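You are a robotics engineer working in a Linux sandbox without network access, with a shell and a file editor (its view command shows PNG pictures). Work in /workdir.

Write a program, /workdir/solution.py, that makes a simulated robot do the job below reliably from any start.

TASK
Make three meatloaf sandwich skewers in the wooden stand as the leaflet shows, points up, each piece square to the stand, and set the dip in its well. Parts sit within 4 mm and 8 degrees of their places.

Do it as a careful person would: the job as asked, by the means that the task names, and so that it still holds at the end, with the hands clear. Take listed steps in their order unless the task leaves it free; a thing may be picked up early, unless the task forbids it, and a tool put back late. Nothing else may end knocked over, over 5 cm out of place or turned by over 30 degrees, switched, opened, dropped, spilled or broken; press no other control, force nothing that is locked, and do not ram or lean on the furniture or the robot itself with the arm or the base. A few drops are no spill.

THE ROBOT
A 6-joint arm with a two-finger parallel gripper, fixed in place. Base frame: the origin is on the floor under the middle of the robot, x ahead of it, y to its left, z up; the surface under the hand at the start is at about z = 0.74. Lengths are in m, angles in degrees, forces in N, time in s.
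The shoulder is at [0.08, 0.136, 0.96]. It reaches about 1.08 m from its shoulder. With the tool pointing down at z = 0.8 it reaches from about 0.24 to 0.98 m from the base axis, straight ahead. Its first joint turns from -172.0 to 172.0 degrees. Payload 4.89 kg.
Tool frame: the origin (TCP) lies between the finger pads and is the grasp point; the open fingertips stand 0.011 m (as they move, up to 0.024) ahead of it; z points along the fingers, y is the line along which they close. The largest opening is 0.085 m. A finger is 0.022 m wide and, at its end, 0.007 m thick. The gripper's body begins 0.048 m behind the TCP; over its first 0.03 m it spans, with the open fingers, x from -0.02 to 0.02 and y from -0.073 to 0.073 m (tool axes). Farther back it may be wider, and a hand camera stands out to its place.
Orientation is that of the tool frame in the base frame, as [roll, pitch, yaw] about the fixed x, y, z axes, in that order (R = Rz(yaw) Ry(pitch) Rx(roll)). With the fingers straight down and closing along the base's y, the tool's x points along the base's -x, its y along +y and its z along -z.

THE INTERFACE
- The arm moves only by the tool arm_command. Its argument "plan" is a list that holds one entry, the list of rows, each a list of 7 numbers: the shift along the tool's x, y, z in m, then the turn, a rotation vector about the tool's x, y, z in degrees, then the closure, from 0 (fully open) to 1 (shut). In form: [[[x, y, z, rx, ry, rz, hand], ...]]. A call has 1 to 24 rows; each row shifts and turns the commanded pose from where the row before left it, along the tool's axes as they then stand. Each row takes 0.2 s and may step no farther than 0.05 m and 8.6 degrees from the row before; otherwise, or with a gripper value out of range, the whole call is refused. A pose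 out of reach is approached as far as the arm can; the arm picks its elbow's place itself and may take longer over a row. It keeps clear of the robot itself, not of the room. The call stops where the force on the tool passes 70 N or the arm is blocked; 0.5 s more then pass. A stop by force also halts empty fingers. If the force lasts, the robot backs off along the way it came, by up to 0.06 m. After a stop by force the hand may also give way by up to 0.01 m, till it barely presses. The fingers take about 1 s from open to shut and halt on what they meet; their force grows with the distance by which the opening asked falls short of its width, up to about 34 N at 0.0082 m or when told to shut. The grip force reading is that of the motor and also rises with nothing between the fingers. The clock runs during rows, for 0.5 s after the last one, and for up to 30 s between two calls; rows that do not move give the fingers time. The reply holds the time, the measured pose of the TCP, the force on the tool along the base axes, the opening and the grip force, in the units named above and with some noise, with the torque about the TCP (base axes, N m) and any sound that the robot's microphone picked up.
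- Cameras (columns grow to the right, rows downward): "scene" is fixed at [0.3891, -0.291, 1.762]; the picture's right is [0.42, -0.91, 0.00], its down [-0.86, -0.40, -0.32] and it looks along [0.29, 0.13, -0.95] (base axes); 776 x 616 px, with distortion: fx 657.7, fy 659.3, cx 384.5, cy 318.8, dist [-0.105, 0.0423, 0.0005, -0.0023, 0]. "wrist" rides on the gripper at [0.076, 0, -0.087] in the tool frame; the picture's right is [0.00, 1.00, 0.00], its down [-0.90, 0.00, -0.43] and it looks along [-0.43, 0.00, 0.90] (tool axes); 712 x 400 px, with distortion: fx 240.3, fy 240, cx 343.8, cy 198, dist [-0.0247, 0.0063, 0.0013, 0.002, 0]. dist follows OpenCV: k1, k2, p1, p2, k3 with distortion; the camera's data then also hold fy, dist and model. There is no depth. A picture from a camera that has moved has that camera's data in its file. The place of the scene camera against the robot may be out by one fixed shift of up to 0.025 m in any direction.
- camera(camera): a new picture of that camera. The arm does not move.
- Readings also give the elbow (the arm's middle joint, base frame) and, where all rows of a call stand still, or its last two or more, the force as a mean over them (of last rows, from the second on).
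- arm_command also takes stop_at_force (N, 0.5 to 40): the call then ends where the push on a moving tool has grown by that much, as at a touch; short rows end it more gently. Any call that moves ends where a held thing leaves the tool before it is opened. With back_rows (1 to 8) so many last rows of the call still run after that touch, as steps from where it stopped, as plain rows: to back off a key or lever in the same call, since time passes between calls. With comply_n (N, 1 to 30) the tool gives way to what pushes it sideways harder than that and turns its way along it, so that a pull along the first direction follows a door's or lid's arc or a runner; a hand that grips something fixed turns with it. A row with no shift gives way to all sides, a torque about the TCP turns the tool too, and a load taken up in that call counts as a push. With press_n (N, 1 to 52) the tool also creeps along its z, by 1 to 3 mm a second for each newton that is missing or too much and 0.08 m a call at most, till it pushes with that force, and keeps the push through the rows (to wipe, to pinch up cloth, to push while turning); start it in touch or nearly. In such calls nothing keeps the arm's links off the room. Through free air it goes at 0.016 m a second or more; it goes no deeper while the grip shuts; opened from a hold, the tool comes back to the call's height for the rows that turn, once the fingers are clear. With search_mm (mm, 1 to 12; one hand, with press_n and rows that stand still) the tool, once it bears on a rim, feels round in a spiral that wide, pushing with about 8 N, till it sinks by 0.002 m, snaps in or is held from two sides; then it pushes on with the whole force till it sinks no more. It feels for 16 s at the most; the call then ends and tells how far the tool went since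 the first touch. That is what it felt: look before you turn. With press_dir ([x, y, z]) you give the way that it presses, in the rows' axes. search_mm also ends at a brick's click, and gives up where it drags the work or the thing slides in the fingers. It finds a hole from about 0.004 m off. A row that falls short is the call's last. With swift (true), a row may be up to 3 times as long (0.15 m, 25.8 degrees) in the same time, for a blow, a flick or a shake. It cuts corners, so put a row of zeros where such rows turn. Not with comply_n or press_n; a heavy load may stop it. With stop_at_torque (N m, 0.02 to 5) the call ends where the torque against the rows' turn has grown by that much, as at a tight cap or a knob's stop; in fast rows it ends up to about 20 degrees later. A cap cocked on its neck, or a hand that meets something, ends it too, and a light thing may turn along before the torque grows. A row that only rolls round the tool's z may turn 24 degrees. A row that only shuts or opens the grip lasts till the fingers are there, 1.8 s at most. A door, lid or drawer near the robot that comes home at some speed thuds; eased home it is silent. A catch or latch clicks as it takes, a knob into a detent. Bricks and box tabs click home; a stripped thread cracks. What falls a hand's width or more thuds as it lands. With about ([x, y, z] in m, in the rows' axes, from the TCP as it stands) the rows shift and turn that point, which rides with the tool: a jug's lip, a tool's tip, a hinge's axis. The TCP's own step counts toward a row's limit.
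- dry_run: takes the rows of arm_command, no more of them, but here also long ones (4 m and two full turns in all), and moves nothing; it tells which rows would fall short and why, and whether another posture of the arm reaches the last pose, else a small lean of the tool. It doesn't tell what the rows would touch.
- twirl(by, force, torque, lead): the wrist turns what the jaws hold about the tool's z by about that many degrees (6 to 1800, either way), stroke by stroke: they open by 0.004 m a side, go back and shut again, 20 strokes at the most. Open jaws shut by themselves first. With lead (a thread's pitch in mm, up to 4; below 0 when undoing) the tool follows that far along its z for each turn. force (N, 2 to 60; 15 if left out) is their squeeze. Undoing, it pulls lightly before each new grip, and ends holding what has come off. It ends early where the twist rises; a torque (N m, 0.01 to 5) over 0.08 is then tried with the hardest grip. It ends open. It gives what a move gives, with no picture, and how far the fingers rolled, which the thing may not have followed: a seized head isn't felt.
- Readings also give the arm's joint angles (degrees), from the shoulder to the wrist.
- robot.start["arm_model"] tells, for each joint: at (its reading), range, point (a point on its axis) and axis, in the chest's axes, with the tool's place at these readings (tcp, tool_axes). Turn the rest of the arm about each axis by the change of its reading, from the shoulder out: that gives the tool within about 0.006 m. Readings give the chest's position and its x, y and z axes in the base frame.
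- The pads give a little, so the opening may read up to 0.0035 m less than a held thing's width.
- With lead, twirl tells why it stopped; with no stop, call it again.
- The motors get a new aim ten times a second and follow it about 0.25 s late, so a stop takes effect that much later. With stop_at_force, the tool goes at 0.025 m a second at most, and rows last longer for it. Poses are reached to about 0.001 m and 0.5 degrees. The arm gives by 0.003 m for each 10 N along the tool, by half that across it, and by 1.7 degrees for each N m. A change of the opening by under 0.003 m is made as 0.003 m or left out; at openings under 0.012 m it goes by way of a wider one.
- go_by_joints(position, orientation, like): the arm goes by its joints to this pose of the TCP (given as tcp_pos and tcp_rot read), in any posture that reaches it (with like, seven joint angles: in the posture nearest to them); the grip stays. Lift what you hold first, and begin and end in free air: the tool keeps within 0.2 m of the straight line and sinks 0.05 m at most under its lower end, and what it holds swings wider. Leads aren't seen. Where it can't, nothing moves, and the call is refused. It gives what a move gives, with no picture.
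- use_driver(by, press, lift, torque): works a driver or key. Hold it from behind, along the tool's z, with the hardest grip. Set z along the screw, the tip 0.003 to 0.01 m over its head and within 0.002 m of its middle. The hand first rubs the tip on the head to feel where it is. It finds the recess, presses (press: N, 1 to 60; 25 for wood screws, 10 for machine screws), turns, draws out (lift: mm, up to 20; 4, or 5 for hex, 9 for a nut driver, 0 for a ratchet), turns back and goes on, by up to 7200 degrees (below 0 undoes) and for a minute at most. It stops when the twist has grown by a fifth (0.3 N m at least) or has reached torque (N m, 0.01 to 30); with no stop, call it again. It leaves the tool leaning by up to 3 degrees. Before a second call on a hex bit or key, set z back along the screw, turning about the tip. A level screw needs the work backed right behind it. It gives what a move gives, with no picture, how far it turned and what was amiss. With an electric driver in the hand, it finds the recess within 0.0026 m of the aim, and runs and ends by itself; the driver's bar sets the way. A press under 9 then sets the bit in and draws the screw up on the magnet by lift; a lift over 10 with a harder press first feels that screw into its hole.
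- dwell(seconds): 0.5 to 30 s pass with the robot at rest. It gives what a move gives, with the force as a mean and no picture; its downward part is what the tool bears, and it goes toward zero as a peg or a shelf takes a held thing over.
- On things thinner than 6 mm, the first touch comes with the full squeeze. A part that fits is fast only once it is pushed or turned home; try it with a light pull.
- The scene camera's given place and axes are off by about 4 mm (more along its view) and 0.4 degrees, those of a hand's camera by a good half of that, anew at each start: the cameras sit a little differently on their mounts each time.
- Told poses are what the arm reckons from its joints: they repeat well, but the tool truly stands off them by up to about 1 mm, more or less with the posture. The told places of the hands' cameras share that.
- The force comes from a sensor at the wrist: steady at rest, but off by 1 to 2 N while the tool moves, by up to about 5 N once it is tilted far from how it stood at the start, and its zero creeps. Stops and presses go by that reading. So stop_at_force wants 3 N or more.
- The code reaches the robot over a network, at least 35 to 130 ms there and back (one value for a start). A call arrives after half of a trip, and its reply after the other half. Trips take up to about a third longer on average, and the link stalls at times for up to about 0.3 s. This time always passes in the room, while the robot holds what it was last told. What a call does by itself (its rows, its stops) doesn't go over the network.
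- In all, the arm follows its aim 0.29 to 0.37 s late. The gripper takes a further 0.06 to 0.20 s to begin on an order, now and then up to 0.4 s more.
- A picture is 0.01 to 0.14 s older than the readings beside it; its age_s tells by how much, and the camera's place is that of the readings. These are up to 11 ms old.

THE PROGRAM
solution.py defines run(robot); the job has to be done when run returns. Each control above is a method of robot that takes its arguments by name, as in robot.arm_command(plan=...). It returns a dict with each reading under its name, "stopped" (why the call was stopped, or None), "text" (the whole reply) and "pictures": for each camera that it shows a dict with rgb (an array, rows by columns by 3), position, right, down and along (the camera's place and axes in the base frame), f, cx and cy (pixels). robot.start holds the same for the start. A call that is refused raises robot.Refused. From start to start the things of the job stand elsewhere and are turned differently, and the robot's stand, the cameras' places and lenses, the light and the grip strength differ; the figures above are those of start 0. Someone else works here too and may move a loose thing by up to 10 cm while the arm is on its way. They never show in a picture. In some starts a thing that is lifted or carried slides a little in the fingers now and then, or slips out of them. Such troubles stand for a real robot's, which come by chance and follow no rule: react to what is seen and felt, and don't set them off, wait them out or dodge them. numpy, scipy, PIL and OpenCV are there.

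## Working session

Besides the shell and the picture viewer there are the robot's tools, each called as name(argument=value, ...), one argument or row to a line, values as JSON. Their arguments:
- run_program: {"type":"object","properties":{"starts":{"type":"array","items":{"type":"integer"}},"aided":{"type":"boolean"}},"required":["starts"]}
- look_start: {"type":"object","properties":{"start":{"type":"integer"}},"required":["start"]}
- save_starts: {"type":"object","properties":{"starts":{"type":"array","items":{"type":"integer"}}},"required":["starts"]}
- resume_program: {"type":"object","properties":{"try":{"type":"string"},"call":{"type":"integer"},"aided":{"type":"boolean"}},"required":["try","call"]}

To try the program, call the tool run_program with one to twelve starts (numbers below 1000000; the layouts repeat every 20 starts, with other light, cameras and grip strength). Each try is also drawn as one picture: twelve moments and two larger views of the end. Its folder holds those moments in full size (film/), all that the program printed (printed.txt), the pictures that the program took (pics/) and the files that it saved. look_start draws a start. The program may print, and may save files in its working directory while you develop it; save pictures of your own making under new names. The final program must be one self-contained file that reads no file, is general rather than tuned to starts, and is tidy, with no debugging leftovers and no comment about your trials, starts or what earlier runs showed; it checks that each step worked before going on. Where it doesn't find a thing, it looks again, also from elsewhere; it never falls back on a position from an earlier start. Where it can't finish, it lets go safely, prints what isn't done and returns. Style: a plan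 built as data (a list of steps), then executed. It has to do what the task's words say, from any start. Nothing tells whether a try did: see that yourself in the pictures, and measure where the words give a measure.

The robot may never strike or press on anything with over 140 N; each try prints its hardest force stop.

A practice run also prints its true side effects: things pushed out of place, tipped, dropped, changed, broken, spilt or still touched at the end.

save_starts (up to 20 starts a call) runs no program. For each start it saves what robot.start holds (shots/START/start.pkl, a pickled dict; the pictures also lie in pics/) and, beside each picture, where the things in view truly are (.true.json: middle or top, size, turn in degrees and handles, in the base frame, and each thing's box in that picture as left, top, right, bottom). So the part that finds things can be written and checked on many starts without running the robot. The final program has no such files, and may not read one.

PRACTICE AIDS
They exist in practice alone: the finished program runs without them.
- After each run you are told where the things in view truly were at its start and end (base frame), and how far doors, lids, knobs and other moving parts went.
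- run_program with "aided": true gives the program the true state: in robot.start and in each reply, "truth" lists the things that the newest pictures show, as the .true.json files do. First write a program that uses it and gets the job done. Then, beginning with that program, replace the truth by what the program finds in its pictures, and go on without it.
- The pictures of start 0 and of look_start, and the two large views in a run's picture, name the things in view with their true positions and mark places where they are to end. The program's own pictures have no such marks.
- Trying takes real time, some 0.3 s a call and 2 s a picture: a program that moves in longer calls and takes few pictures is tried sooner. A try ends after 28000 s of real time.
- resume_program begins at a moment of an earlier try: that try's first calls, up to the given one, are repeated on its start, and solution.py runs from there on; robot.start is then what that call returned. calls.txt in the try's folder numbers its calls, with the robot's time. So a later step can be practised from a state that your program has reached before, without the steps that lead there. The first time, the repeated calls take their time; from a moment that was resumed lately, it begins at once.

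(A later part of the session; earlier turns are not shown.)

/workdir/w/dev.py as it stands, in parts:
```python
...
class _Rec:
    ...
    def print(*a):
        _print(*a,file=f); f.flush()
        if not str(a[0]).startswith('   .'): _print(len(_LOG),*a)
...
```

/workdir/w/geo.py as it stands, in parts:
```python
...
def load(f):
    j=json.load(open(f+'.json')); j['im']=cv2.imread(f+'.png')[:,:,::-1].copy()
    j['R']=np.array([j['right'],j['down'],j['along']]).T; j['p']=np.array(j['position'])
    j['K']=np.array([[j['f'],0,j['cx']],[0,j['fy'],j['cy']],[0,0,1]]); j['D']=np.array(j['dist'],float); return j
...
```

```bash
''','''    def hold(self, thing):
        """Note a thing as held: the pads have centred it and turned it square to themselves."""
        held = self.to_tool(thing)
        swing = np.degrees(np.arctan2(-held.axes[0, 2], -held.axes[2, 2]))
        self.load = Block.of(thing.kind, held.top * [1, 0, 1], turn("y", 180.0 + swing))

    def check_load(self):
        """See how the held thing sits now."""
        seen = fit_held(self.look(), self.to_base(self.load), self.measured()[1][:, 1])
        if seen is None:
            raise Trouble(f"the {self.load.kind.name} does not show between the fingers")
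        was = self.load #DBG
        self.load = self.to_tool(seen)
        dbg('load', self.load.top * 1000, 'moved', (self.load.top - was.top) * 1000, 'tilt %.1f' % (180 - self.load.tilt), self.reading['width'], self.reading['finger_force'])

    def holds_well(self):
        """Whether the held thing is about level and centred, with the fingertips well down its sides."""
        overlap = fingertip(self.load.size[0]) - self.load.top[2]
        return self.load.tilt > 173 and abs(self.load.top[0]) < 0.009 and 0.004 < overlap < self.load.size[2] - 0.0005

    def outline(self):
        """Points on the hand and on what it holds, in the tool frame."""
        points = hand_points(self.opening)
        return points if self.load is None else np.vstack([points, self.load.surface()])

    def release(self, opening):
''')
s=s.replace('''        if stopped: dbg('stopped', stopped[:90], self.reading['force'], now[0], end[0])''','''        if stopped: dbg('stopped', stopped[:150], self.reading['force'], now[0], end[0]) #DBG''')
open(p,'w').write(s)
p='/workdir/src/a_head.py'; s=open(p).read()
s=s.replace('from dataclasses import dataclass, field\n','from dataclasses import dataclass\nfrom functools import lru_cache\n')
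open(p,'w').write(s)
EOF
cat > w/dev.py <<'EOF'

# ---- development harness
import pickle as _pk, time as _tm, traceback as _tb
np.set_printoptions(precision=4, suppress=True, linewidth=200)
_LOG=[]
def dbg(*a): print('   .',len(_LOG),*a)
class _Rec:
    def __init__(s,r): s._r=r; s.start=r.start; s.Refused=r.Refused
    def __getattr__(s,n):
        f=getattr(s._r,n)
        def g(**k):
            r=f(**k); _LOG.append((n,k,{a:b for a,b in r.items() if a!='pictures'})); return r
        return g
def _save(robot,extra=None):
    _pk.dump(dict(start={a:b for a,b in robot.start.items() if a!='pictures'},log=_LOG,extra=extra),open('log.pkl','wb'))
_run=run
_print=print
def run(robot):
    import io,builtins
    global print
    f=open('full.txt','w')
    def print(*a):
        _print(*a,file=f); f.flush()
        if not str(a[0]).startswith('   .'): _print(len(_LOG),*a)
    try: _run(_Rec(robot))
    except Exception: print(_tb.format_exc())
    finally: _save(robot)
EOF
cat > w/build.sh <<'EOF'
cd /workdir; cat src/[a-z]_*.py > w/sol.py; cat w/sol.py w/dev.py > solution.py; python3 -c "import solution"; rm -rf __pycache__
EOF
sh w/build.sh; cat > w/t_grasp.py <<'EOF'
import sys,time,pickle; sys.path.insert(0,'w')
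from replay import *
import sol
from sol import *
np.set_printoptions(precision=3,suppress=True,linewidth=170)
for r in sys.argv[1:]:
    R=Replay(r)
    c=Cell(R); c.locate_stand()
    cams=[i for i in sorted(R.file) if i>=R.i][:8]
    views=[R.view(i,sol,c.hand.mount) for i in cams]
    c.board=find_board(views,c.stand); c.rack=find_rack(views,c.stand,c.board); c.cast=colour_cast(views,c.board)
    t0=time.time(); c.take_stock(views); print(time.time()-t0,c.cast,len(c.things)); c.clutter=Clutter(views,c.board,c.things)
    c.racked=[]
    for t in c.things:
        t0=time.time(); g=c.best_grasp(t)
        print(t.kind.name,t.top,round(t.tilt),getattr(t,'miss',0).__round__(2),g and ('head %.0f lean %.0f open %.1f merit %.1f'%(heading(g.axes),np.degrees(np.arccos(min(1,-g.axes[:,2]@t.axes[:,2]))),g.opening*1e3,g.merit*1e3),g.axes.T@(t.top-g.position)*1e3),round(time.time()-t0,2))
    im=np.clip(c.clutter.gap*2000+128,0,255).astype(np.uint8); cv2.imwrite('w/a.png',cv2.resize(im[::-1,::-1],None,fx=2,fy=2))
EOF
python3 w/t_grasp.py runs/008_start31 runs/008_start33
```

```text
19.858622789382935 [-0.038  0.013] 13
toast [ 0.742 -0.064  0.766] 0 0.02 ('head 78 lean 0 open 58.0 merit 4.9', array([-4.   ,  0.   , 11.291])) 0.12
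toast [ 0.806 -0.036  0.767] 0 0.02 ('head -2 lean 0 open 58.0 merit 6.0', array([ 0.   ,  0.   , 11.291])) 0.04
meatloaf [ 0.623 -0.269  0.768] 0 0.02 ('head 8 lean 0 open 57.0 merit 6.0', array([ 0.   ,  0.   , 10.083])) 0.05
toast [ 0.818 -0.114  0.766] 0 0.03 ('head 5 lean 0 open 58.0 merit 6.0', array([ 0.   ,  0.   , 11.291])) 0.03
toast [0.705 0.04  0.766] 0 0.03 ('head -12 lean 0 open 58.0 merit 6.0', array([ 0.   ,  0.   , 11.291])) 0.02
toast [0.776 0.085 0.767] 0 0.02 ('head -11 lean 0 open 58.0 merit 6.0', array([ 0.   ,  0.   , 11.291])) 0.02
meatloaf [ 0.602 -0.441  0.768] 0 0.02 ('head -10 lean 0 open 57.0 merit 6.0', array([ 0.   ,  0.   , 10.083])) 0.02
meatloaf [ 0.702 -0.525  0.767] 0 0.02 ('head -11 lean 0 open 57.0 merit 6.0', array([ 0.   ,  0.   , 10.083])) 0.02
tomato [ 0.737 -0.639  0.749] 0 0.03 ('head -60 lean 12 open 58.0 merit 4.6', array([ 2.115,  0.   , 15.737])) 0.06
cheese [ 0.827 -0.628  0.756] 12 0.03 ('head -71 lean 36 open 59.0 merit 2.1', array([ 5.989,  0.   , 15.773])) 0.04
cucumber [ 0.628 -0.602  0.761] 0 0.0 ('head -0 lean 0 open 56.0 merit 6.0', array([ 0.   ,  0.   , 14.309])) 0.11
toast [0.861 0.029 0.763] 24 0.02 ('head -4 lean 12 open 58.0 merit 4.8', array([ 1.55 , -0.   , 13.076])) 0.01
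dip [ 0.543 -0.266  0.789] 0 0 ('head -0 lean 0 open 56.6 merit 6.0', array([0.   , 0.   , 7.522])) 0.1
15.868599891662598 [ 0.018 -0.038] 13
toast [0.666 0.027 0.766] 0 0.05 ('head -9 lean 0 open 58.0 merit 6.0', array([ 0.   ,  0.   , 11.291])) 0.02
toast [ 0.762 -0.023  0.766] 0 0.07 ('head -24 lean 0 open 58.0 merit 5.9', array([ 0.   ,  0.   , 11.291])) 0.02
meatloaf [ 0.659 -0.427  0.768] 0 0.01 ('head 24 lean 0 open 57.0 merit 5.9', array([ 0.   ,  0.   , 10.083])) 0.02
cheese [ 0.759 -0.301  0.762] 0 0.06 ('head -7 lean 0 open 59.0 merit 6.0', array([ 0.   ,  0.   , 13.855])) 0.02
meatloaf [ 0.522 -0.201  0.767] 0 0.02 ('head -21 lean 0 open 57.0 merit 5.9', array([ 0.   ,  0.   , 10.083])) 0.02
meatloaf [ 0.577 -0.435  0.768] 0 0.02 ('head -26 lean 0 open 57.0 merit 5.9', array([ 0.   ,  0.   , 10.083])) 0.02
cucumber [ 0.591 -0.644  0.75 ] 0 0.04 ('head -0 lean 0 open 56.0 merit 6.0', array([ 0.   ,  0.   , 14.309])) 0.1
tomato [ 0.791 -0.578  0.75 ] 0 0.07 ('head -45 lean 12 open 58.0 merit 4.6', array([ 2.115,  0.   , 15.737])) 0.05
toast [ 0.553 -0.05   0.766] 0 0.06 ('head -88 lean 0 open 58.0 merit 5.7', array([ 0.   ,  0.   , 11.291])) 0.03
toast [0.537 0.018 0.766] 0 0.03 ('head -82 lean 0 open 58.0 merit 5.7', array([-0.   , -0.   , 11.291])) 0.03
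toast [0.808 0.12  0.763] 27 0.08 ('head -4 lean 0 open 58.0 merit 6.0', array([-0.   ,  0.   , 11.291])) 0.03
toast [0.592 0.153 0.764] 29 0.03 ('head -88 lean 0 open 58.0 merit 5.6', array([-0.   ,  0.   , 11.291])) 0.01
dip [ 0.501 -0.386  0.789] 0 0 ('head -0 lean 0 open 56.6 merit 6.0', array([0.   , 0.   , 7.522])) 0.07
```

run_program(
  starts=[40,51,53],
  aided=true,
)

```text
start 40: the program ran to its end; ended at 972 s after 661 calls; force stops 0; side effects: none; picture: runs/009_start40/film.png
truly, at the start (base frame, m): dip pot middle [0.753, -0.241, 0.771], turned 58.0 degrees; toast square middle [0.554, -0.021, 0.759], turned 154.0 degrees; toast square middle [0.564, 0.123, 0.759], turned 98.0 degrees; steel skewer middle [0.76, -0.031, 0.804], turned -90.0 degrees; meatloaf square middle [0.567, -0.383, 0.76], turned 43.0 degrees; tomato slice middle [0.501, -0.298, 0.757], turned -113.0 degrees; toast square middle [0.778, 0.036, 0.759], turned -39.0 degrees; toast square middle [0.68, 0.237, 0.759], turned -94.0 degrees; steel skewer middle [0.76, -0.076, 0.804], turned -90.0 degrees; meatloaf square middle [0.564, -0.106, 0.76], turned 68.0 degrees; cheese square middle [0.778, -0.449, 0.757], turned -13.0 degrees; toast square middle [0.648, 0.132, 0.759], turned 5.0 degrees; toast square middle [0.775, 0.201, 0.759], turned -30.0 degrees; steel skewer middle [0.76, -0.121, 0.804], turned -90.0 degrees; meatloaf square middle [0.668, -0.494, 0.748], turned 48.0 degrees; cucumber slice middle [0.707, -0.318, 0.757], turned -122.0 degrees
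truly, at the end (base frame, m): dip pot middle [0.753, -0.241, 0.771], turned 58.0 degrees; toast square middle [0.659, 0.008, 0.823], turned 90.0 degrees; toast square middle [0.66, -0.136, 0.783], turned -180.0 degrees; steel skewer middle [0.66, 0.008, 0.808], turned -90.0 degrees; meatloaf square middle [0.66, -0.137, 0.798], turned 90.0 degrees; tomato slice middle [0.661, 0.009, 0.811], turned -18.0 degrees; toast square middle [0.776, 0.035, 0.759], turned -40.0 degrees; toast square middle [0.66, -0.064, 0.783], turned -180.0 degrees; steel skewer middle [0.659, -0.064, 0.808], turned -90.0 degrees; meatloaf square middle [0.658, 0.009, 0.798], turned -1.0 degrees; cheese square middle [0.66, -0.064, 0.811], turned -89.0 degrees; toast square middle [0.66, 0.008, 0.783], turned 90.0 degrees; toast square middle [0.659, -0.065, 0.823], turned -90.0 degrees; steel skewer middle [0.66, -0.137, 0.808], turned -90.0 degrees; meatloaf square middle [0.66, -0.064, 0.798], turned 0.0 degrees; cucumber slice middle [0.659, -0.136, 0.811], turned -31.0 degrees
346 thread tomato on skewer 1 as layer 3: the fingers did not close on the tomato
390 thread cheese on skewer 2 as layer 3: it slipped out of the fingers
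526 thread cucumber on skewer 3 as layer 3: the cucumber does not sit well in the hand
633 thread toast on skewer 3 as layer 4: the fingers did not close on the toast
647 thread toast on skewer 3 as layer 4: the fingers did not close on the toast
661 thread toast on skewer 3 as layer 4: the fingers did not close on the toast
661 Not done: thread toast on skewer 3 as layer 4; set the dip in its well; take the hand away

start 51: the program ran to its end; ended at 463 s after 310 calls; force stops 0; side effects: none; picture: runs/009_start51/film.png
truly, at the start (base frame, m): dip pot middle [0.542, -0.268, 0.771], turned -130.0 degrees; toast square middle [0.818, -0.115, 0.759], turned -84.0 degrees; toast square middle [0.705, 0.039, 0.759], turned -13.0 degrees; steel skewer middle [0.81, -0.181, 0.804], turned -90.0 degrees; meatloaf square middle [0.602, -0.442, 0.76], turned 81.0 degrees; tomato slice middle [0.737, -0.64, 0.745], turned -117.0 degrees; toast square middle [0.742, -0.065, 0.759], turned -102.0 degrees; toast square middle [0.776, 0.084, 0.759], turned -100.0 degrees; steel skewer middle [0.81, -0.226, 0.804], turned -90.0 degrees; meatloaf square middle [0.623, -0.27, 0.76], turned -172.0 degrees; cheese square middle [0.827, -0.628, 0.752], turned -160.0 degrees; toast square middle [0.806, -0.037, 0.759], turned -92.0 degrees; toast square middle [0.858, 0.028, 0.756], turned 175.0 degrees; steel skewer middle [0.81, -0.271, 0.804], turned -90.0 degrees; meatloaf square middle [0.702, -0.526, 0.76], turned -100.0 degrees; cucumber slice middle [0.628, -0.603, 0.757], turned 141.0 degrees
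truly, at the end (base frame, m): dip pot middle [0.542, -0.268, 0.771], turned -130.0 degrees; toast square middle [0.818, -0.115, 0.759], turned -84.0 degrees; toast square middle [0.709, -0.287, 0.783], turned -90.0 degrees; steel skewer middle [0.709, -0.144, 0.808], turned -90.0 degrees; meatloaf square middle [0.71, -0.214, 0.798], turned 0.0 degrees; tomato slice middle [0.737, -0.64, 0.745], turned -117.0 degrees; toast square middle [0.742, -0.065, 0.759], turned -102.0 degrees; toast square middle [0.71, -0.214, 0.783], turned 179.0 degrees; steel skewer middle [0.709, -0.215, 0.808], turned -73.0 degrees; meatloaf square middle [0.709, -0.143, 0.798], turned -90.0 degrees; cheese square middle [0.827, -0.628, 0.752], turned -160.0 degrees; toast square middle [0.709, -0.143, 0.783], turned -180.0 degrees; toast square middle [0.859, 0.028, 0.756], turned 176.0 degrees; steel skewer middle [0.71, -0.287, 0.808], turned -90.0 degrees; meatloaf square middle [0.702, -0.526, 0.76], turned -100.0 degrees; cucumber slice middle [0.628, -0.603, 0.757], turned 141.0 degrees
292 thread meatloaf on skewer 3 as layer 2: the meatloaf is not where it was
301 thread meatloaf on skewer 3 as layer 2: the meatloaf is not where it was
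310 thread meatloaf on skewer 3 as layer 2: the meatloaf is not where it was
310 Not done: thread meatloaf on skewer 3 as layer 2; thread tomato on skewer 1 as layer 3; thread cheese on skewer 2 as layer 3; thread cucumber on skewer 3 as layer 3; thread toast on skewer 1 as layer 4; thread toast on skewer 2 as layer 4; thread toast on skewer 3 as layer 4; set the dip in its well; take the hand away

start 53: the program ran to its end; ended at 650 s after 409 calls; force stops 0; side effects: none; picture: runs/009_start53/film.png
truly, at the start (base frame, m): dip pot middle [0.501, -0.387, 0.771], turned -3.0 degrees; toast square middle [0.537, 0.017, 0.759], turned -172.0 degrees; toast square middle [0.592, 0.149, 0.758], turned -86.0 degrees; steel skewer middle [0.76, -0.131, 0.804], turned -90.0 degrees; meatloaf square middle [0.522, -0.202, 0.76], turned 69.0 degrees; tomato slice middle [0.792, -0.579, 0.745], turned -175.0 degrees; toast square middle [0.666, 0.026, 0.759], turned -9.0 degrees; toast square middle [0.805, 0.12, 0.757], turned -5.0 degrees; steel skewer middle [0.76, -0.176, 0.804], turned -90.0 degrees; meatloaf square middle [0.577, -0.436, 0.76], turned 65.0 degrees; cheese square middle [0.759, -0.301, 0.757], turned -7.0 degrees; toast square middle [0.762, -0.024, 0.759], turned 67.0 degrees; toast square middle [0.553, -0.051, 0.759], turned 93.0 degrees; steel skewer middle [0.76, -0.221, 0.804], turned -90.0 degrees; meatloaf square middle [0.659, -0.428, 0.76], turned 24.0 degrees; cucumber slice middle [0.591, -0.644, 0.745], turned 133.0 degrees
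truly, at the end (base frame, m): dip pot middle [0.501, -0.387, 0.771], turned -3.0 degrees; steel skewer middle [0.66, -0.092, 0.808], turned -90.0 degrees; meatloaf square middle [0.659, -0.092, 0.798], turned 1.0 degrees; tomato slice middle [0.758, -0.505, 0.757], turned -153.0 degrees; toast square middle [0.659, -0.164, 0.783], turned -90.0 degrees; toast square middle [0.659, -0.093, 0.783], turned -88.0 degrees; steel skewer middle [0.659, -0.164, 0.808], turned -90.0 degrees; meatloaf square middle [0.66, -0.235, 0.798], turned 0.0 degrees; cheese square middle [0.759, -0.301, 0.757], turned -7.0 degrees; toast square middle [0.659, -0.237, 0.783], turned 0.0 degrees; steel skewer middle [0.659, -0.236, 0.808], turned -90.0 degrees; meatloaf square middle [0.66, -0.166, 0.798], turned 90.0 degrees; cucumber slice middle [0.591, -0.644, 0.745], turned 133.0 degrees; skewer leaflet middle [0.926, -0.224, 0.873], turned -90.0 degrees; blue board middle [0.645, -0.205, 0.756], turned -90.0 degrees; skewer stand middle [0.66, -0.205, 0.764], turned -90.0 degrees
168 thread toast on skewer 2 as layer 1: the toast is not where it was
359 thread tomato on skewer 1 as layer 3: the fingers did not close on the tomato
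373 thread tomato on skewer 1 as layer 3: the fingers did not close on the tomato
409 thread tomato on skewer 1 as layer 3: the fingers did not close on the tomato
409 Not done: thread tomato on skewer 1 as layer 3; thread cheese on skewer 2 as layer 3; thread cucumber on skewer 3 as layer 3; thread toast on skewer 1 as layer 4; thread toast on skewer 2 as layer 4; thread toast on skewer 3 as layer 4; set the dip in its well; take the hand away
```

```bash
cd /workdir && cut -c1-170 runs/009_start40/full.txt | sed -n 1,75p
```

```text
   . 0 STEP find the stand 0.0
   . 21 stand [ 0.6592 -0.1045  0.7749] -0.05700486673389699 [ 0.1114 -0.9489  1.2776] [-0.2707 -0.0618 -0.0718]
   . 21 STEP find the rack and the parts 25.5
   . 38 rack score 0.4557479112575865 [np.float64(0.33096161305138994)]
   . 38 stock 13 [] [ 0.0825 -0.0467] [ 0.101   0.0295 -0.004 ]
   . 38 STEP stand a skewer in hole 1 45.9
   . 45 shaft [-0.8  0. ] [ 0.    -1.547] [0.4191 0.2043 0.3571] [0.421  0.2079 0.3596]
   . 50 grip 0.0044 32.2 [0.2, 0.3, 0.2]
   . 60 sunk 0.01889993839661608 [-0.0002 -0.0002  0.0861] [0.2, 0.2, 0.0]
   . 69 shaft [0. 0.] [0. 0.] [0.4464 0.4029 0.4055] [0.4467 0.4029 0.4072]
   . 69 STEP stand a skewer in hole 2 105.4
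   . 75 shaft [-0.8  0.4] [ 0.1719 -1.547 ] [0.4116 0.2253 0.403 ] [0.4124 0.2263 0.405 ]
   . 80 grip 0.0044 31.5 [0.3, 0.0, 0.5]
   . 90 sunk 0.01859991425009533 [ 0.0003 -0.0003  0.0864] [0.1, 0.1, 0.5]
   . 99 shaft [0.4 0. ] [-2.2345 -0.1719] [0.4515 0.4477 0.4093] [0.4556 0.4477 0.4104]
   . 99 STEP stand a skewer in hole 3 141.1
   . 105 shaft [-0.8  0. ] [-0.3438 -1.547 ] [0.4482 0.2377 0.3775] [0.4533 0.238  0.3829]
   . 110 grip 0.0044 31.9 [0.5, 0.6, 0.4]
   . 120 sunk 0.0196005892052058 [-0.0003 -0.0001  0.0854] [0.5, -0.1, 0.2]
   . 129 shaft [0.8 0. ] [-0.5157  0.    ] [0.4316 0.4355 0.4029] [0.4343 0.4505 0.4143]
   . 129 STEP thread toast on skewer 1 as layer 1 176.2
   . 133 take toast [0.6475 0.1324 0.7649] yaw 4.5 tilt 0.0 heading 4.5 lean 0.0 open 58.0 merit 6.0
   . 137 lies_as_known 0.6 True
   . 140 grip 0.0444 4.9 [0.2, 0.2, 1.2]
   . 142 fit_held [-0.35   0.     1.375] 0.59
   . 142 load [ 0.4496  0.3197 10.9694] moved [ 0.3643  0.3197 -0.2747] tilt 1.5 0.0444 4.9
   . 145 fit_held [-0.525   0.      0.3125] 0.6
   . 145 load [-0.0692  0.9366 10.58  ] moved [-0.5188  0.6169 -0.3894] tilt 1.8 0.0444 4.3
   . 149 through [0.6185] [-0.1, 0.2, 0.5]
   . 151 release [-0.0995  0.2922 15.1014] [0.4, 0.3, -0.3]
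   . 160 fit_stacked toast [-0.4312  1.05    0.1875] 0.46875 0.62 [ 0.2989 -0.5874] 0.05
   . 160 shaft [-0.8 -0.4] [0.1719 2.0626] [0.3297 0.3604 0.3579] [0.336  0.3617 0.3599]
   . 160 STEP thread toast on skewer 2 as layer 1 223.0
   . 164 take toast [0.6792 0.2374 0.7655] yaw 85.8 tilt 0.0 heading -4.3 lean 0.0 open 58.0 merit 6.0
   . 168 lies_as_known 0.58 True
   . 171 grip 0.0448 4.0 [0.0, 0.0, 0.9]
   . 173 fit_held [0.9875 0.     1.5   ] 0.54
   . 173 load [-0.1693  0.1691 13.1576] moved [-0.1191  0.1691  0.7784] tilt 1.6 0.0448 4.2
   . 176 fit_held [ 0.25  0.   -2.25] 0.58
   . 176 load [-0.4971  0.0316 13.3597] moved [-0.3278 -0.1375  0.2022] tilt 0.6 0.0448 3.8
   . 180 through [0.6322] [0.0, -0.6, 0.3]
   . 182 release [ 0.7816  0.7149 11.7076] [0.7, -0.4, 0.0]
   . 191 fit_stacked toast [0.075 0.825 0.   ] 0.0 0.65 [ 0.3285 -0.5836] 0.08
   . 191 shaft [0. 0.] [-1.8908  1.7189] [0.3406 0.3674 0.351 ] [0.351  0.374  0.3513]
   . 191 STEP thread toast on skewer 3 as layer 1 268.4
   . 195 take toast [0.5631 0.1234 0.7651] yaw 7.8 tilt 0.0 heading 7.8 lean 0.0 open 58.0 merit 6.0
   . 199 lies_as_known 0.61 True
   . 202 grip 0.0448 3.6 [-0.1, 0.4, 0.6]
   . 204 fit_held [1.2 0.  2. ] 0.61
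   . 204 load [ 0.0452  0.2768 13.5215] moved [-0.6221  0.2768  0.9467] tilt 2.3 0.0448 3.3
   . 207 fit_held [-1.1469  0.     -0.375 ] 0.5
   . 207 load [-0.3254  0.5085 12.6585] moved [-0.3706  0.2318 -0.863 ] tilt 1.9 0.0448 3.8
   . 211 through [0.3821] [0.3, 0.2, -0.4]
   . 213 release [ 0.3148  0.1526 11.9264] [0.5, -0.2, -0.1]
   . 222 fit_stacked toast [-0.3375  0.45   -0.0938] 0.75 0.69 [ 0.3318 -0.601 ] 0.09
   . 222 shaft [ 0.8 -0.4] [-1.0313  0.    ] [0.3168 0.3597 0.3585] [0.3182 0.3635 0.359 ]
   . 222 STEP thread meatloaf on skewer 1 as layer 2 315.0
   . 226 take meatloaf [ 0.5631 -0.1055  0.7678] yaw 67.8 tilt 0.0 heading -22.3 lean 0.0 open 57.0 merit 5.9
   . 230 lies_as_known 0.68 True
   . 233 grip 0.044 4.4 [0.0, 0.0, 0.7]
   . 235 fit_held [5.     0.     0.0156] 0.57
   . 235 load [-2.1192 -0.0484 14.523 ] moved [-2.7774 -0.0484  3.9185] tilt 0.1 0.044 3.6
   . 238 fit_held [-0.3688  0.      0.0469] 0.63
   . 238 load [-2.4624  0.0139 14.2351] moved [-0.3432  0.0622 -0.2879] tilt 0.2 0.044 4.3
   . 242 through [0.5748] [0.1, -0.2, -0.5]
   . 244 release [-0.9688  0.3107  0.2541] [0.4, 0.1, -0.1]
   . 253 fit_stacked meatloaf [-1.5094  2.2875 -0.3094] -0.8671875 0.55 [ 0.3152 -0.2132] 0.02
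   . 253 shaft [0.  0.4] [-1.2032  1.7189] [0.3204 0.2778 0.376 ] [0.3233 0.2799 0.377 ]
   . 253 STEP thread meatloaf on skewer 2 as layer 2 359.9
   . 257 take meatloaf [ 0.6678 -0.4937  0.7552] yaw 48.2 tilt 0.0 heading -41.8 lean 0.0 open 57.0 merit 5.8
   . 261 lies_as_known 0.55 True
   . 264 grip 0.044 5.0 [0.3, -0.1, 0.9]
   . 266 fit_held [1.4 0.  2. ] 0.68
   . 266 load [-0.7966  0.0019 11.2403] moved [-1.1385  0.0019  1.0927] tilt 2.0 0.0436 4.2
   . 269 fit_held [ 0.5    0.    -0.875] 0.6
```

```bash
cd /workdir && cut -c1-170 runs/009_start40/full.txt | awk '/thread tomato on skewer 1 as layer 3/{f=1} f' | grep -v "lies_as\|fit_held" | head -110
```

```text
   . 333 STEP thread tomato on skewer 1 as layer 3 485.3
   . 337 take tomato [ 0.5007 -0.2977  0.7612] yaw 0.0 tilt 0.0 heading -0.0 lean 0.0 open 58.0 merit 6.0
   . 344 grip 0.0436 0.0 [-0.3, 0.3, 0.0]
thread tomato on skewer 1 as layer 3: the fingers did not close on the tomato
   . 346 STEP thread tomato on skewer 1 as layer 3 504.9
   . 351 take tomato [ 0.5005 -0.2976  0.7612] yaw 0.0 tilt 0.0 heading -0.0 lean 0.0 open 58.0 merit 6.0
   . 358 grip 0.044 1.3 [0.4, -0.1, 0.3]
   . 360 load [ 2.947   0.1451 12.9598] moved [ 2.3996  0.1451 -1.9978] tilt 0.7 0.0444 1.2
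   . 363 load [ 1.5635  0.7726 13.7665] moved [-1.3836  0.6276  0.8067] tilt 0.8 0.0444 1.5
   . 367 through [0.643] [-0.5, 0.0, -0.2]
   . 369 release [ 0.8047 -0.0253  1.6764] [-0.3, 0.0, 1.1]
   . 378 fit_stacked tomato [0.3   1.575 1.65 ] 0.0 0.65 [ 1.0381 -0.4328] 0.02
   . 378 shaft [-0.8 -0.4] [0.3438 2.2345] [0.2814 0.3288 0.468 ] [0.2902 0.3293 0.4704]
   . 378 STEP thread cheese on skewer 2 as layer 3 550.2
   . 382 take cheese [ 0.7779 -0.4483  0.7609] yaw 77.0 tilt 0.0 heading -13.0 lean 0.0 open 59.0 merit 5.9
   . 389 grip 0.046 6.6 [-0.3, 0.4, 0.7]
   . 390 stopped stopped in row 4: the held thing left the tool; the commanded pose is now the measured one [-0.4, -0.7, -0.4] [ 0.7775 -0.4482  0.8063] [ 0.7779 -0.4483 
thread cheese on skewer 2 as layer 3: it slipped out of the fingers
   . 390 STEP thread cheese on skewer 2 as layer 3 570.9
   . 390 not where it was cheese
   . 407 look_everywhere 6 []
   . 412 take cheese [ 0.7779 -0.4485  0.7613] yaw 77.0 tilt 0.0 heading -13.0 lean 0.0 open 59.0 merit 5.9
   . 419 grip 0.0464 6.8 [-0.2, 0.0, 0.4]
   . 421 load [ 0.3739  0.2517 14.2672] moved [0.0619 0.2517 0.4734] tilt 3.2 0.0464 6.2
   . 424 load [-1.1422 -0.2683 15.5577] moved [-1.5161 -0.52    1.2905] tilt 0.3 0.0464 6.7
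   . 428 through [0.6332] [-0.9, 0.0, 0.2]
   . 430 release [0.3047 0.1115 1.3093] [-0.1, -0.3, -0.2]
   . 439 fit_stacked cheese [-0.3     1.0125 -0.    ] 0.1875 0.72 [ 0.2717 -1.113 ] 0.02
   . 439 shaft [0.4 0.4] [-1.8908  1.7189] [0.4324 0.4212 0.4283] [0.4394 0.4225 0.4319]
   . 439 STEP thread cucumber on skewer 3 as layer 3 648.4
   . 443 take cucumber [ 0.7067 -0.3176  0.7609] yaw 0.0 tilt 0.0 heading -0.0 lean 0.0 open 56.0 merit 6.0
   . 450 grip 0.0432 5.9 [-0.4, 0.2, 1.3]
   . 452 load [ 1.3664  0.5375 11.9473] moved [ 1.8846  0.5375 -3.0869] tilt 3.1 0.0432 6.3
   . 452 lay_at cucumber [ 0.7042 -0.315   0.7609]
   . 456 load [ 1.2842  0.2932 13.1403] moved [-0.0822 -0.2443  1.193 ] tilt 1.7 0.0432 5.8
   . 458 stopped stopped in row 6: the force on the tool changed by as much as was asked; the commanded pose now lies on the row's line, as far along as the tool got [-0.
   . 465 take cucumber [ 0.7064 -0.3146  0.7612] yaw 0.0 tilt 0.0 heading -0.0 lean 0.0 open 56.0 merit 6.0
   . 472 grip 0.0428 6.9 [-0.4, 0.1, 0.5]
   . 474 load [6.1345 1.0232 5.3585] moved [ 5.799   1.0232 -9.0518] tilt 7.8 0.0428 7.7
   . 474 lay_at cucumber [ 0.7042 -0.315   0.7609]
   . 478 load [ 2.1327  0.2408 12.0994] moved [-4.0018 -0.7825  6.7408] tilt 0.4 0.0428 7.4
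   . 480 stopped stopped in row 6: the force on the tool changed by as much as was asked; the commanded pose now lies on the row's line, as far along as the tool got [-0.
   . 487 take cucumber [ 0.7062 -0.3149  0.7611] yaw 0.0 tilt 0.0 heading -0.0 lean 0.0 open 56.0 merit 6.0
   . 494 grip 0.0432 5.2 [0.3, -0.1, 0.5]
   . 496 load [ 2.2173  0.5818 10.7607] moved [ 2.2164  0.5818 -3.873 ] tilt 4.5 0.0432 5.4
   . 496 lay_at cucumber [ 0.7042 -0.315   0.7609]
   . 500 load [ 2.6312  0.1342 12.1473] moved [ 0.4139 -0.4475  1.3866] tilt 2.5 0.0432 5.0
   . 502 stopped stopped in row 6: the force on the tool changed by as much as was asked; the commanded pose now lies on the row's line, as far along as the tool got [-0.
   . 509 take cucumber [ 0.7068 -0.3148  0.7613] yaw 0.0 tilt 0.0 heading -0.0 lean 0.0 open 56.0 merit 6.0
   . 516 grip 0.0432 6.3 [-0.1, -0.1, 0.8]
   . 518 load [ 2.567   0.3984 10.5112] moved [ 2.7406  0.3984 -4.4782] tilt 4.4 0.0432 5.7
   . 518 lay_at cucumber [ 0.7042 -0.315   0.7609]
   . 522 load [ 1.2617  0.2913 13.4147] moved [-1.3053 -0.107   2.9035] tilt 1.9 0.0432 6.1
   . 524 stopped stopped in row 6: the force on the tool changed by as much as was asked; the commanded pose now lies on the row's line, as far along as the tool got [0.4
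thread cucumber on skewer 3 as layer 3: the cucumber does not sit well in the hand
   . 526 STEP thread cucumber on skewer 3 as layer 3 774.3
   . 531 take cucumber [ 0.7062 -0.3153  0.7615] yaw 0.0 tilt 0.0 heading -0.0 lean 0.0 open 56.0 merit 6.0
   . 538 grip 0.0428 8.4 [0.0, -0.1, 0.0]
   . 540 load [ 0.9632  0.1094 12.7492] moved [ 1.3318  0.1094 -1.741 ] tilt 2.7 0.0428 8.5
   . 543 load [-0.6807  0.5808 15.1692] moved [-1.644   0.4714  2.42  ] tilt 0.8 0.0428 7.8
   . 547 through [0.5942] [0.1, -0.6, -0.4]
   . 549 release [-0.1811 -0.2314  1.2953] [-0.2, 0.4, -0.2]
   . 558 fit_stacked cucumber [-0.1125  0.5438 -0.4125] 0.0 0.78 [-0.1136 -0.4347] 0.05
   . 558 shaft [-0.8  0. ] [ 0.6875 -0.1719] [0.3688 0.4805 0.3769] [0.3786 0.4805 0.3796]
   . 558 STEP thread toast on skewer 1 as layer 4 822.4
   . 562 take toast [ 0.5533 -0.0207  0.7656] yaw 64.0 tilt 0.0 heading -26.0 lean 0.0 open 58.0 merit 5.9
   . 569 grip 0.0448 3.9 [0.1, -0.1, 0.4]
   . 571 load [ 0.6441 -0.122  12.2022] moved [ 0.4745 -0.122   0.4714] tilt 0.8 0.0448 4.1
   . 574 load [-0.072  -0.1453 11.8432] moved [-0.7161 -0.0234 -0.359 ] tilt 2.3 0.0448 3.9
   . 578 through [0.6811] [0.3, 0.1, 0.2]
   . 580 release [-0.6086  0.9451  1.2403] [0.2, 0.2, 0.6]
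   . 589 fit_stacked toast [-1.4625  0.2906 -0.6469] -0.1640625 0.65 [ 0.3283 -0.5714] 0.07
   . 589 shaft [0.4 0. ] [-0.8594  1.547 ] [0.3992 0.3427 0.3434] [0.4044 0.3545 0.3545]
   . 589 STEP thread toast on skewer 2 as layer 4 865.9
   . 593 take toast [0.7742 0.2016 0.7654] yaw 59.5 tilt 0.0 heading -30.5 lean 0.0 open 58.0 merit 5.9
   . 600 grip 0.0448 3.6 [0.2, 0.5, 0.2]
   . 602 load [ 0.4395 -0.3184 12.0722] moved [ 0.1827 -0.3184 -0.1603] tilt 2.8 0.0448 3.6
   . 605 load [ 0.205   0.0372 12.3488] moved [-0.2346  0.3557  0.2766] tilt 0.4 0.0448 3.8
   . 609 through [0.5867] [0.1, 0.1, 0.4]
   . 611 release [-0.5132 -0.0014  0.6234] [-0.3, 0.6, 0.3]
   . 620 fit_stacked toast [-2.8312 -0.5813  0.7875] 0.421875 0.61 [ 0.3309 -0.5864] 0.08
   . 620 shaft [-0.8 -0.8] [-1.3751  1.2032] [0.404  0.4213 0.4353] [0.4048 0.4253 0.4356]
   . 620 STEP thread toast on skewer 3 as layer 4 909.5
   . 624 take toast [0.7772 0.0366 0.7657] yaw 51.0 tilt 0.0 heading -39.0 lean 0.0 open 58.0 merit 5.8
   . 631 grip 0.0432 0.1 [-0.3, -0.1, 0.6]
thread toast on skewer 3 as layer 4: the fingers did not close on the toast
   . 633 STEP thread toast on skewer 3 as layer 4 930.0
   . 638 take toast [0.7768 0.036  0.7651] yaw 50.5 tilt 0.0 heading -39.5 lean 0.0 open 58.0 merit 5.8
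   . 645 grip 0.0436 1.0 [-0.1, 0.3, 0.4]
thread toast on skewer 3 as layer 4: the fingers did not close on the toast
   . 647 STEP thread toast on skewer 3 as layer 4 951.2
   . 652 take toast [0.776  0.0355 0.765 ] yaw 49.8 tilt 0.0 heading -40.3 lean 0.0 open 58.0 merit 5.8
   . 659 grip 0.0436 0.5 [0.3, 0.5, 0.9]
thread toast on skewer 3 as layer 4: the fingers did not close on the toast
Not done: thread toast on skewer 3 as layer 4; set the dip in its well; take the hand away
```

```bash
cd /workdir && cat > w/t_held.py <<'EOF'
import sys,pickle,numpy as np
from scipy.spatial.transform import Rotation as Ro
np.set_printoptions(precision=1,suppress=True,linewidth=170)
for r in sys.argv[1:]:
    d=pickle.load(open(r+'/log.pkl','rb')); L=d['log']; rd=None; print(r)
    line=''
    for i,(n,k,v) in enumerate(L):
        if 'tcp_pos' in v:
            rd=v
            if n=='arm_command': ask=(1-k['plan'][0][-1][6])*85
            if v.get('stopped') and 'left' in v['stopped']: line+=' DROP@%d'%i
        if n=='camera' and rd and rd['finger_force']>0.6 and rd['width']*1e3>ask+.4:
            p=np.array(rd['tcp_pos']); A=Ro.from_euler('xyz',rd['tcp_rot'],degrees=True).as_matrix()
            T=[t for t in v.get('truth',[]) if np.linalg.norm(np.array(t['centre'])-p)<0.04]
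            for t in sorted(T,key=lambda t:np.linalg.norm(np.array(t['centre'])-p)-(.03 if ('skewer' in t['name'])==(ask<10) else 0))[:1]:
                if not line: line='%-8s %s ask %.1f w %.1f F %.1f'%(t['name'].split()[0],np.array(t['size'])*1e3,ask,rd['width']*1e3,rd['finger_force'])
                line+=' | %d %s t%s'%(i,A.T@(np.array(t['centre'])-p)*1e3,t.get('tilt',0))
        if line and rd['finger_force']<0.6 and rd['width']*1e3<ask+.9: print(line); line=''
EOF
python3 w/t_held.py runs/009_start40 runs/009_start51 runs/009_start53 | cut -c1-200
```

```text
runs/009_start40
steel    [  4.   4. 105.] ask 0.0 w 4.4 F 32.2 | 50 [-0.6 -0.1 18.8] t0 | 52 [-0.5  0.  18.8] t0 | 56 [-1.1 -0.7 19.8] t0
steel    [  4.   4. 105.] ask 0.0 w 4.4 F 31.5 | 80 [-0.5 -0.6 19.9] t0 | 82 [-0.6 -0.5 19.8] t0 | 86 [-0.5 -0.1 18.9] t0
steel    [  4.   4. 105.] ask 0.0 w 4.4 F 31.9 | 110 [-1.1  0.3 20.2] t0 | 112 [-1.3  0.4 20. ] t0 | 116 [-1.   0.3 19.6] t0
toast    [46. 46. 14.] ask 43.3 w 44.4 F 4.9 | 141 [-0.7 -0.4 16.8] t0 | 144 [-0.3 -0.3 16.6] t1 | 148 [-0.2  0.2 16.8] t2
toast    [46. 46. 14.] ask 43.3 w 44.8 F 4.2 | 172 [-1.1 -0.2 19. ] t0 | 175 [-0.6 -0.1 18.6] t2 | 179 [-0.4  0.3 18.7] t1
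toast    [46. 46. 14.] ask 43.3 w 44.8 F 3.3 | 203 [-0.5 -0.6 18.8] t0 | 206 [-0.3  0.2 18.6] t2 | 210 [ 0.3  0.4 19.2] t1
meatloaf [45. 45. 16.] ask 42.3 w 44.0 F 3.6 | 234 [-0.4 -0.7 18.3] t0 | 237 [-0.9  0.5 18.6] t0 | 241 [-0.8  0.  18.4] t0
meatloaf [45. 45. 16.] ask 42.3 w 43.6 F 4.2 | 265 [-0.1 -0.2 17.1] t0 | 268 [-0.9 -0.5 17.7] t2 | 272 [-0.9 -0.5 17.3] t1
meatloaf [45. 45. 16.] ask 42.3 w 44.0 F 4.8 | 314 [-0.3  0.3 18.3] t0 | 317 [-0.   0.5 17.6] t1 | 321 [-0.3  0.6 18.2] t1
 DROP@343
tomato   [47. 45. 10.] ask 43.3 w 44.4 F 1.2 | 359 [-0.1 -0.6 19.5] t0 | 362 [ 0.3 -0.6 19.6] t1 | 366 [ 0.1  0.4 19.3] t1
 DROP@389
cheese   [47. 47. 10.] ask 44.3 w 46.4 F 6.2 | 420 [ 0.2 -0.3 17.6] t0 | 423 [-0.4 -0.4 18.4] t3 | 427 [-0.6 -0.5 17.7] t1
cucumber [45. 43. 10.] ask 41.3 w 43.2 F 6.3 | 451 [-0.4  0.3 18.4] t0 | 455 [-0.3  0.  19. ] t3
cucumber [45. 43. 10.] ask 41.3 w 42.8 F 7.7 | 473 [-0.4  0.2 18.3] t0 | 477 [-0.3 -0.4 18.3] t8
cucumber [45. 43. 10.] ask 41.3 w 43.2 F 5.4 | 495 [-0.  -0.4 19. ] t0 | 499 [-0.6 -0.4 18.9] t5
cucumber [45. 43. 10.] ask 41.3 w 43.2 F 5.7 | 517 [-0.5 -0.  18.9] t0 | 521 [-1.1 -0.6 18.8] t4
cucumber [45. 43. 10.] ask 41.3 w 42.8 F 8.5 | 539 [-0.9 -0.5 19.1] t0 | 542 [-0.3  0.6 19.4] t3 | 546 [-0.3  0.6 19.7] t1
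toast    [46. 46. 14.] ask 43.3 w 44.8 F 4.1 | 570 [-0.8 -0.2 18.2] t0 | 573 [-0.7  0.5 18.7] t1 | 577 [-0.8 -0.2 18. ] t2
toast    [46. 46. 14.] ask 43.3 w 44.8 F 3.6 | 601 [-0.9 -0.1 18.5] t0 | 604 [-0.9 -0.2 18.6] t2 | 608 [-0.8 -0.6 18.6] t1
 DROP@630
runs/009_start51
steel    [  4.   4. 105.] ask 0.0 w 4.4 F 33.6 | 50 [ 0.3 -0.7 19.9] t0 | 52 [ 0.  -0.5 19.9] t0 | 56 [-0.5 -0.1 19.3] t1
steel    [  4.   4. 105.] ask 0.0 w 4.4 F 33.9 | 80 [ 0.4 -0.5 19.7] t0 | 82 [-0.  -0.7 19.4] t0 | 86 [-0.  -0.5 18.7] t0
steel    [  4.   4. 105.] ask 0.0 w 4.4 F 34.0 | 110 [-1.2 -0.5 20.1] t0 | 112 [-1.4 -0.7 20.1] t0 | 116 [-0.8 -0.5 19.3] t0
toast    [46. 46. 14.] ask 43.3 w 44.5 F 4.4 | 141 [-0.7  0.1 17.5] t0 | 144 [-1.2 -0.3 18.1] t2 | 148 [-0.6 -0.3 17.5] t1
toast    [46. 46. 14.] ask 43.3 w 44.9 F 4.3 | 172 [-0.7 -0.  17.8] t0 | 175 [-0.4 -0.1 17.9] t1 | 179 [-0.9  0.1 17.6] t1
toast    [46. 46. 14.] ask 43.3 w 44.5 F 4.3 | 203 [-0.3  0.4 18.8] t0 | 206 [-0.3  0.3 18.2] t2 | 210 [-0.3 -0.4 18.5] t0
meatloaf [45. 45. 16.] ask 42.3 w 43.9 F 4.6 | 234 [-0.3 -0.5 16.8] t0 | 237 [ 0.1 -0.3 16.7] t1 | 241 [ 0.3 -0.3 17.5] t1
meatloaf [45. 45. 16.] ask 42.3 w 43.9 F 4.3 | 265 [-1.  -0.9 17. ] t0 | 268 [-1.3 -0.1 18.2] t0 | 272 [-2.   0.4 17.9] t1
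runs/009_start53
steel    [  4.   4. 105.] ask 0.0 w 4.3 F 32.0 | 50 [ 0.4 -0.3 21.1] t0 | 52 [ 0.8 -0.3 20.8] t0 | 56 [ 0.3  0.2 20.9] t1
steel    [  4.   4. 105.] ask 0.0 w 4.3 F 31.9 | 80 [ 1.  -0.3 20.2] t0 | 82 [ 0.9 -0.3 20.7] t0 | 86 [ 0.8 -0.1 21. ] t0
steel    [  4.   4. 105.] ask 0.0 w 4.3 F 31.6 | 110 [-0.  -0.4 21.4] t0 | 112 [-0.7 -0.4 20.8] t0 | 116 [ 0.1  0.4 21.2] t0
toast    [46. 46. 14.] ask 43.3 w 44.5 F 4.9 | 141 [-0.6  0.4 19.4] t25 | 144 [-0.7  0.  18.9] t2 | 148 [-0.7  0.2 19.3] t1
toast    [46. 46. 14.] ask 43.3 w 44.9 F 4.2 | 203 [-0.5 -0.5 18.9] t0 | 206 [-0.3  0.4 18.6] t2 | 210 [-0.7  0.4 19.3] t2
toast    [46. 46. 14.] ask 43.3 w 44.9 F 3.3 | 234 [-0.8  0.3 18.4] t0 | 237 [-1.  -0.3 18.4] t0 | 241 [-0.5 -0.3 18.1] t2
meatloaf [45. 45. 16.] ask 42.3 w 44.1 F 4.2 | 265 [ 0.1  0.2 18.9] t0 | 268 [ 0.5 -0.3 18.6] t1 | 272 [ 0.2  0.2 18.5] t1
meatloaf [45. 45. 16.] ask 42.3 w 44.1 F 4.0 | 296 [-0.5 -0.5 18.8] t0 | 299 [-0.2  0.2 18.4] t3 | 303 [-0.5 -0.4 18.6] t2
meatloaf [45. 45. 16.] ask 42.3 w 44.1 F 3.1 | 327 [ 0.7  0.5 19.4] t0 | 330 [ 0.3 -0.6 19.1] t1 | 334 [ 0.4 -0.2 18.6] t1
 DROP@356
tomato   [47. 45. 10.] ask 43.3 w 44.1 F 0.8 | 386 [ 3.9 -0.3 22.2] t0 | 390 [ 3.3 -0.1 21.9] t3
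 DROP@406
```

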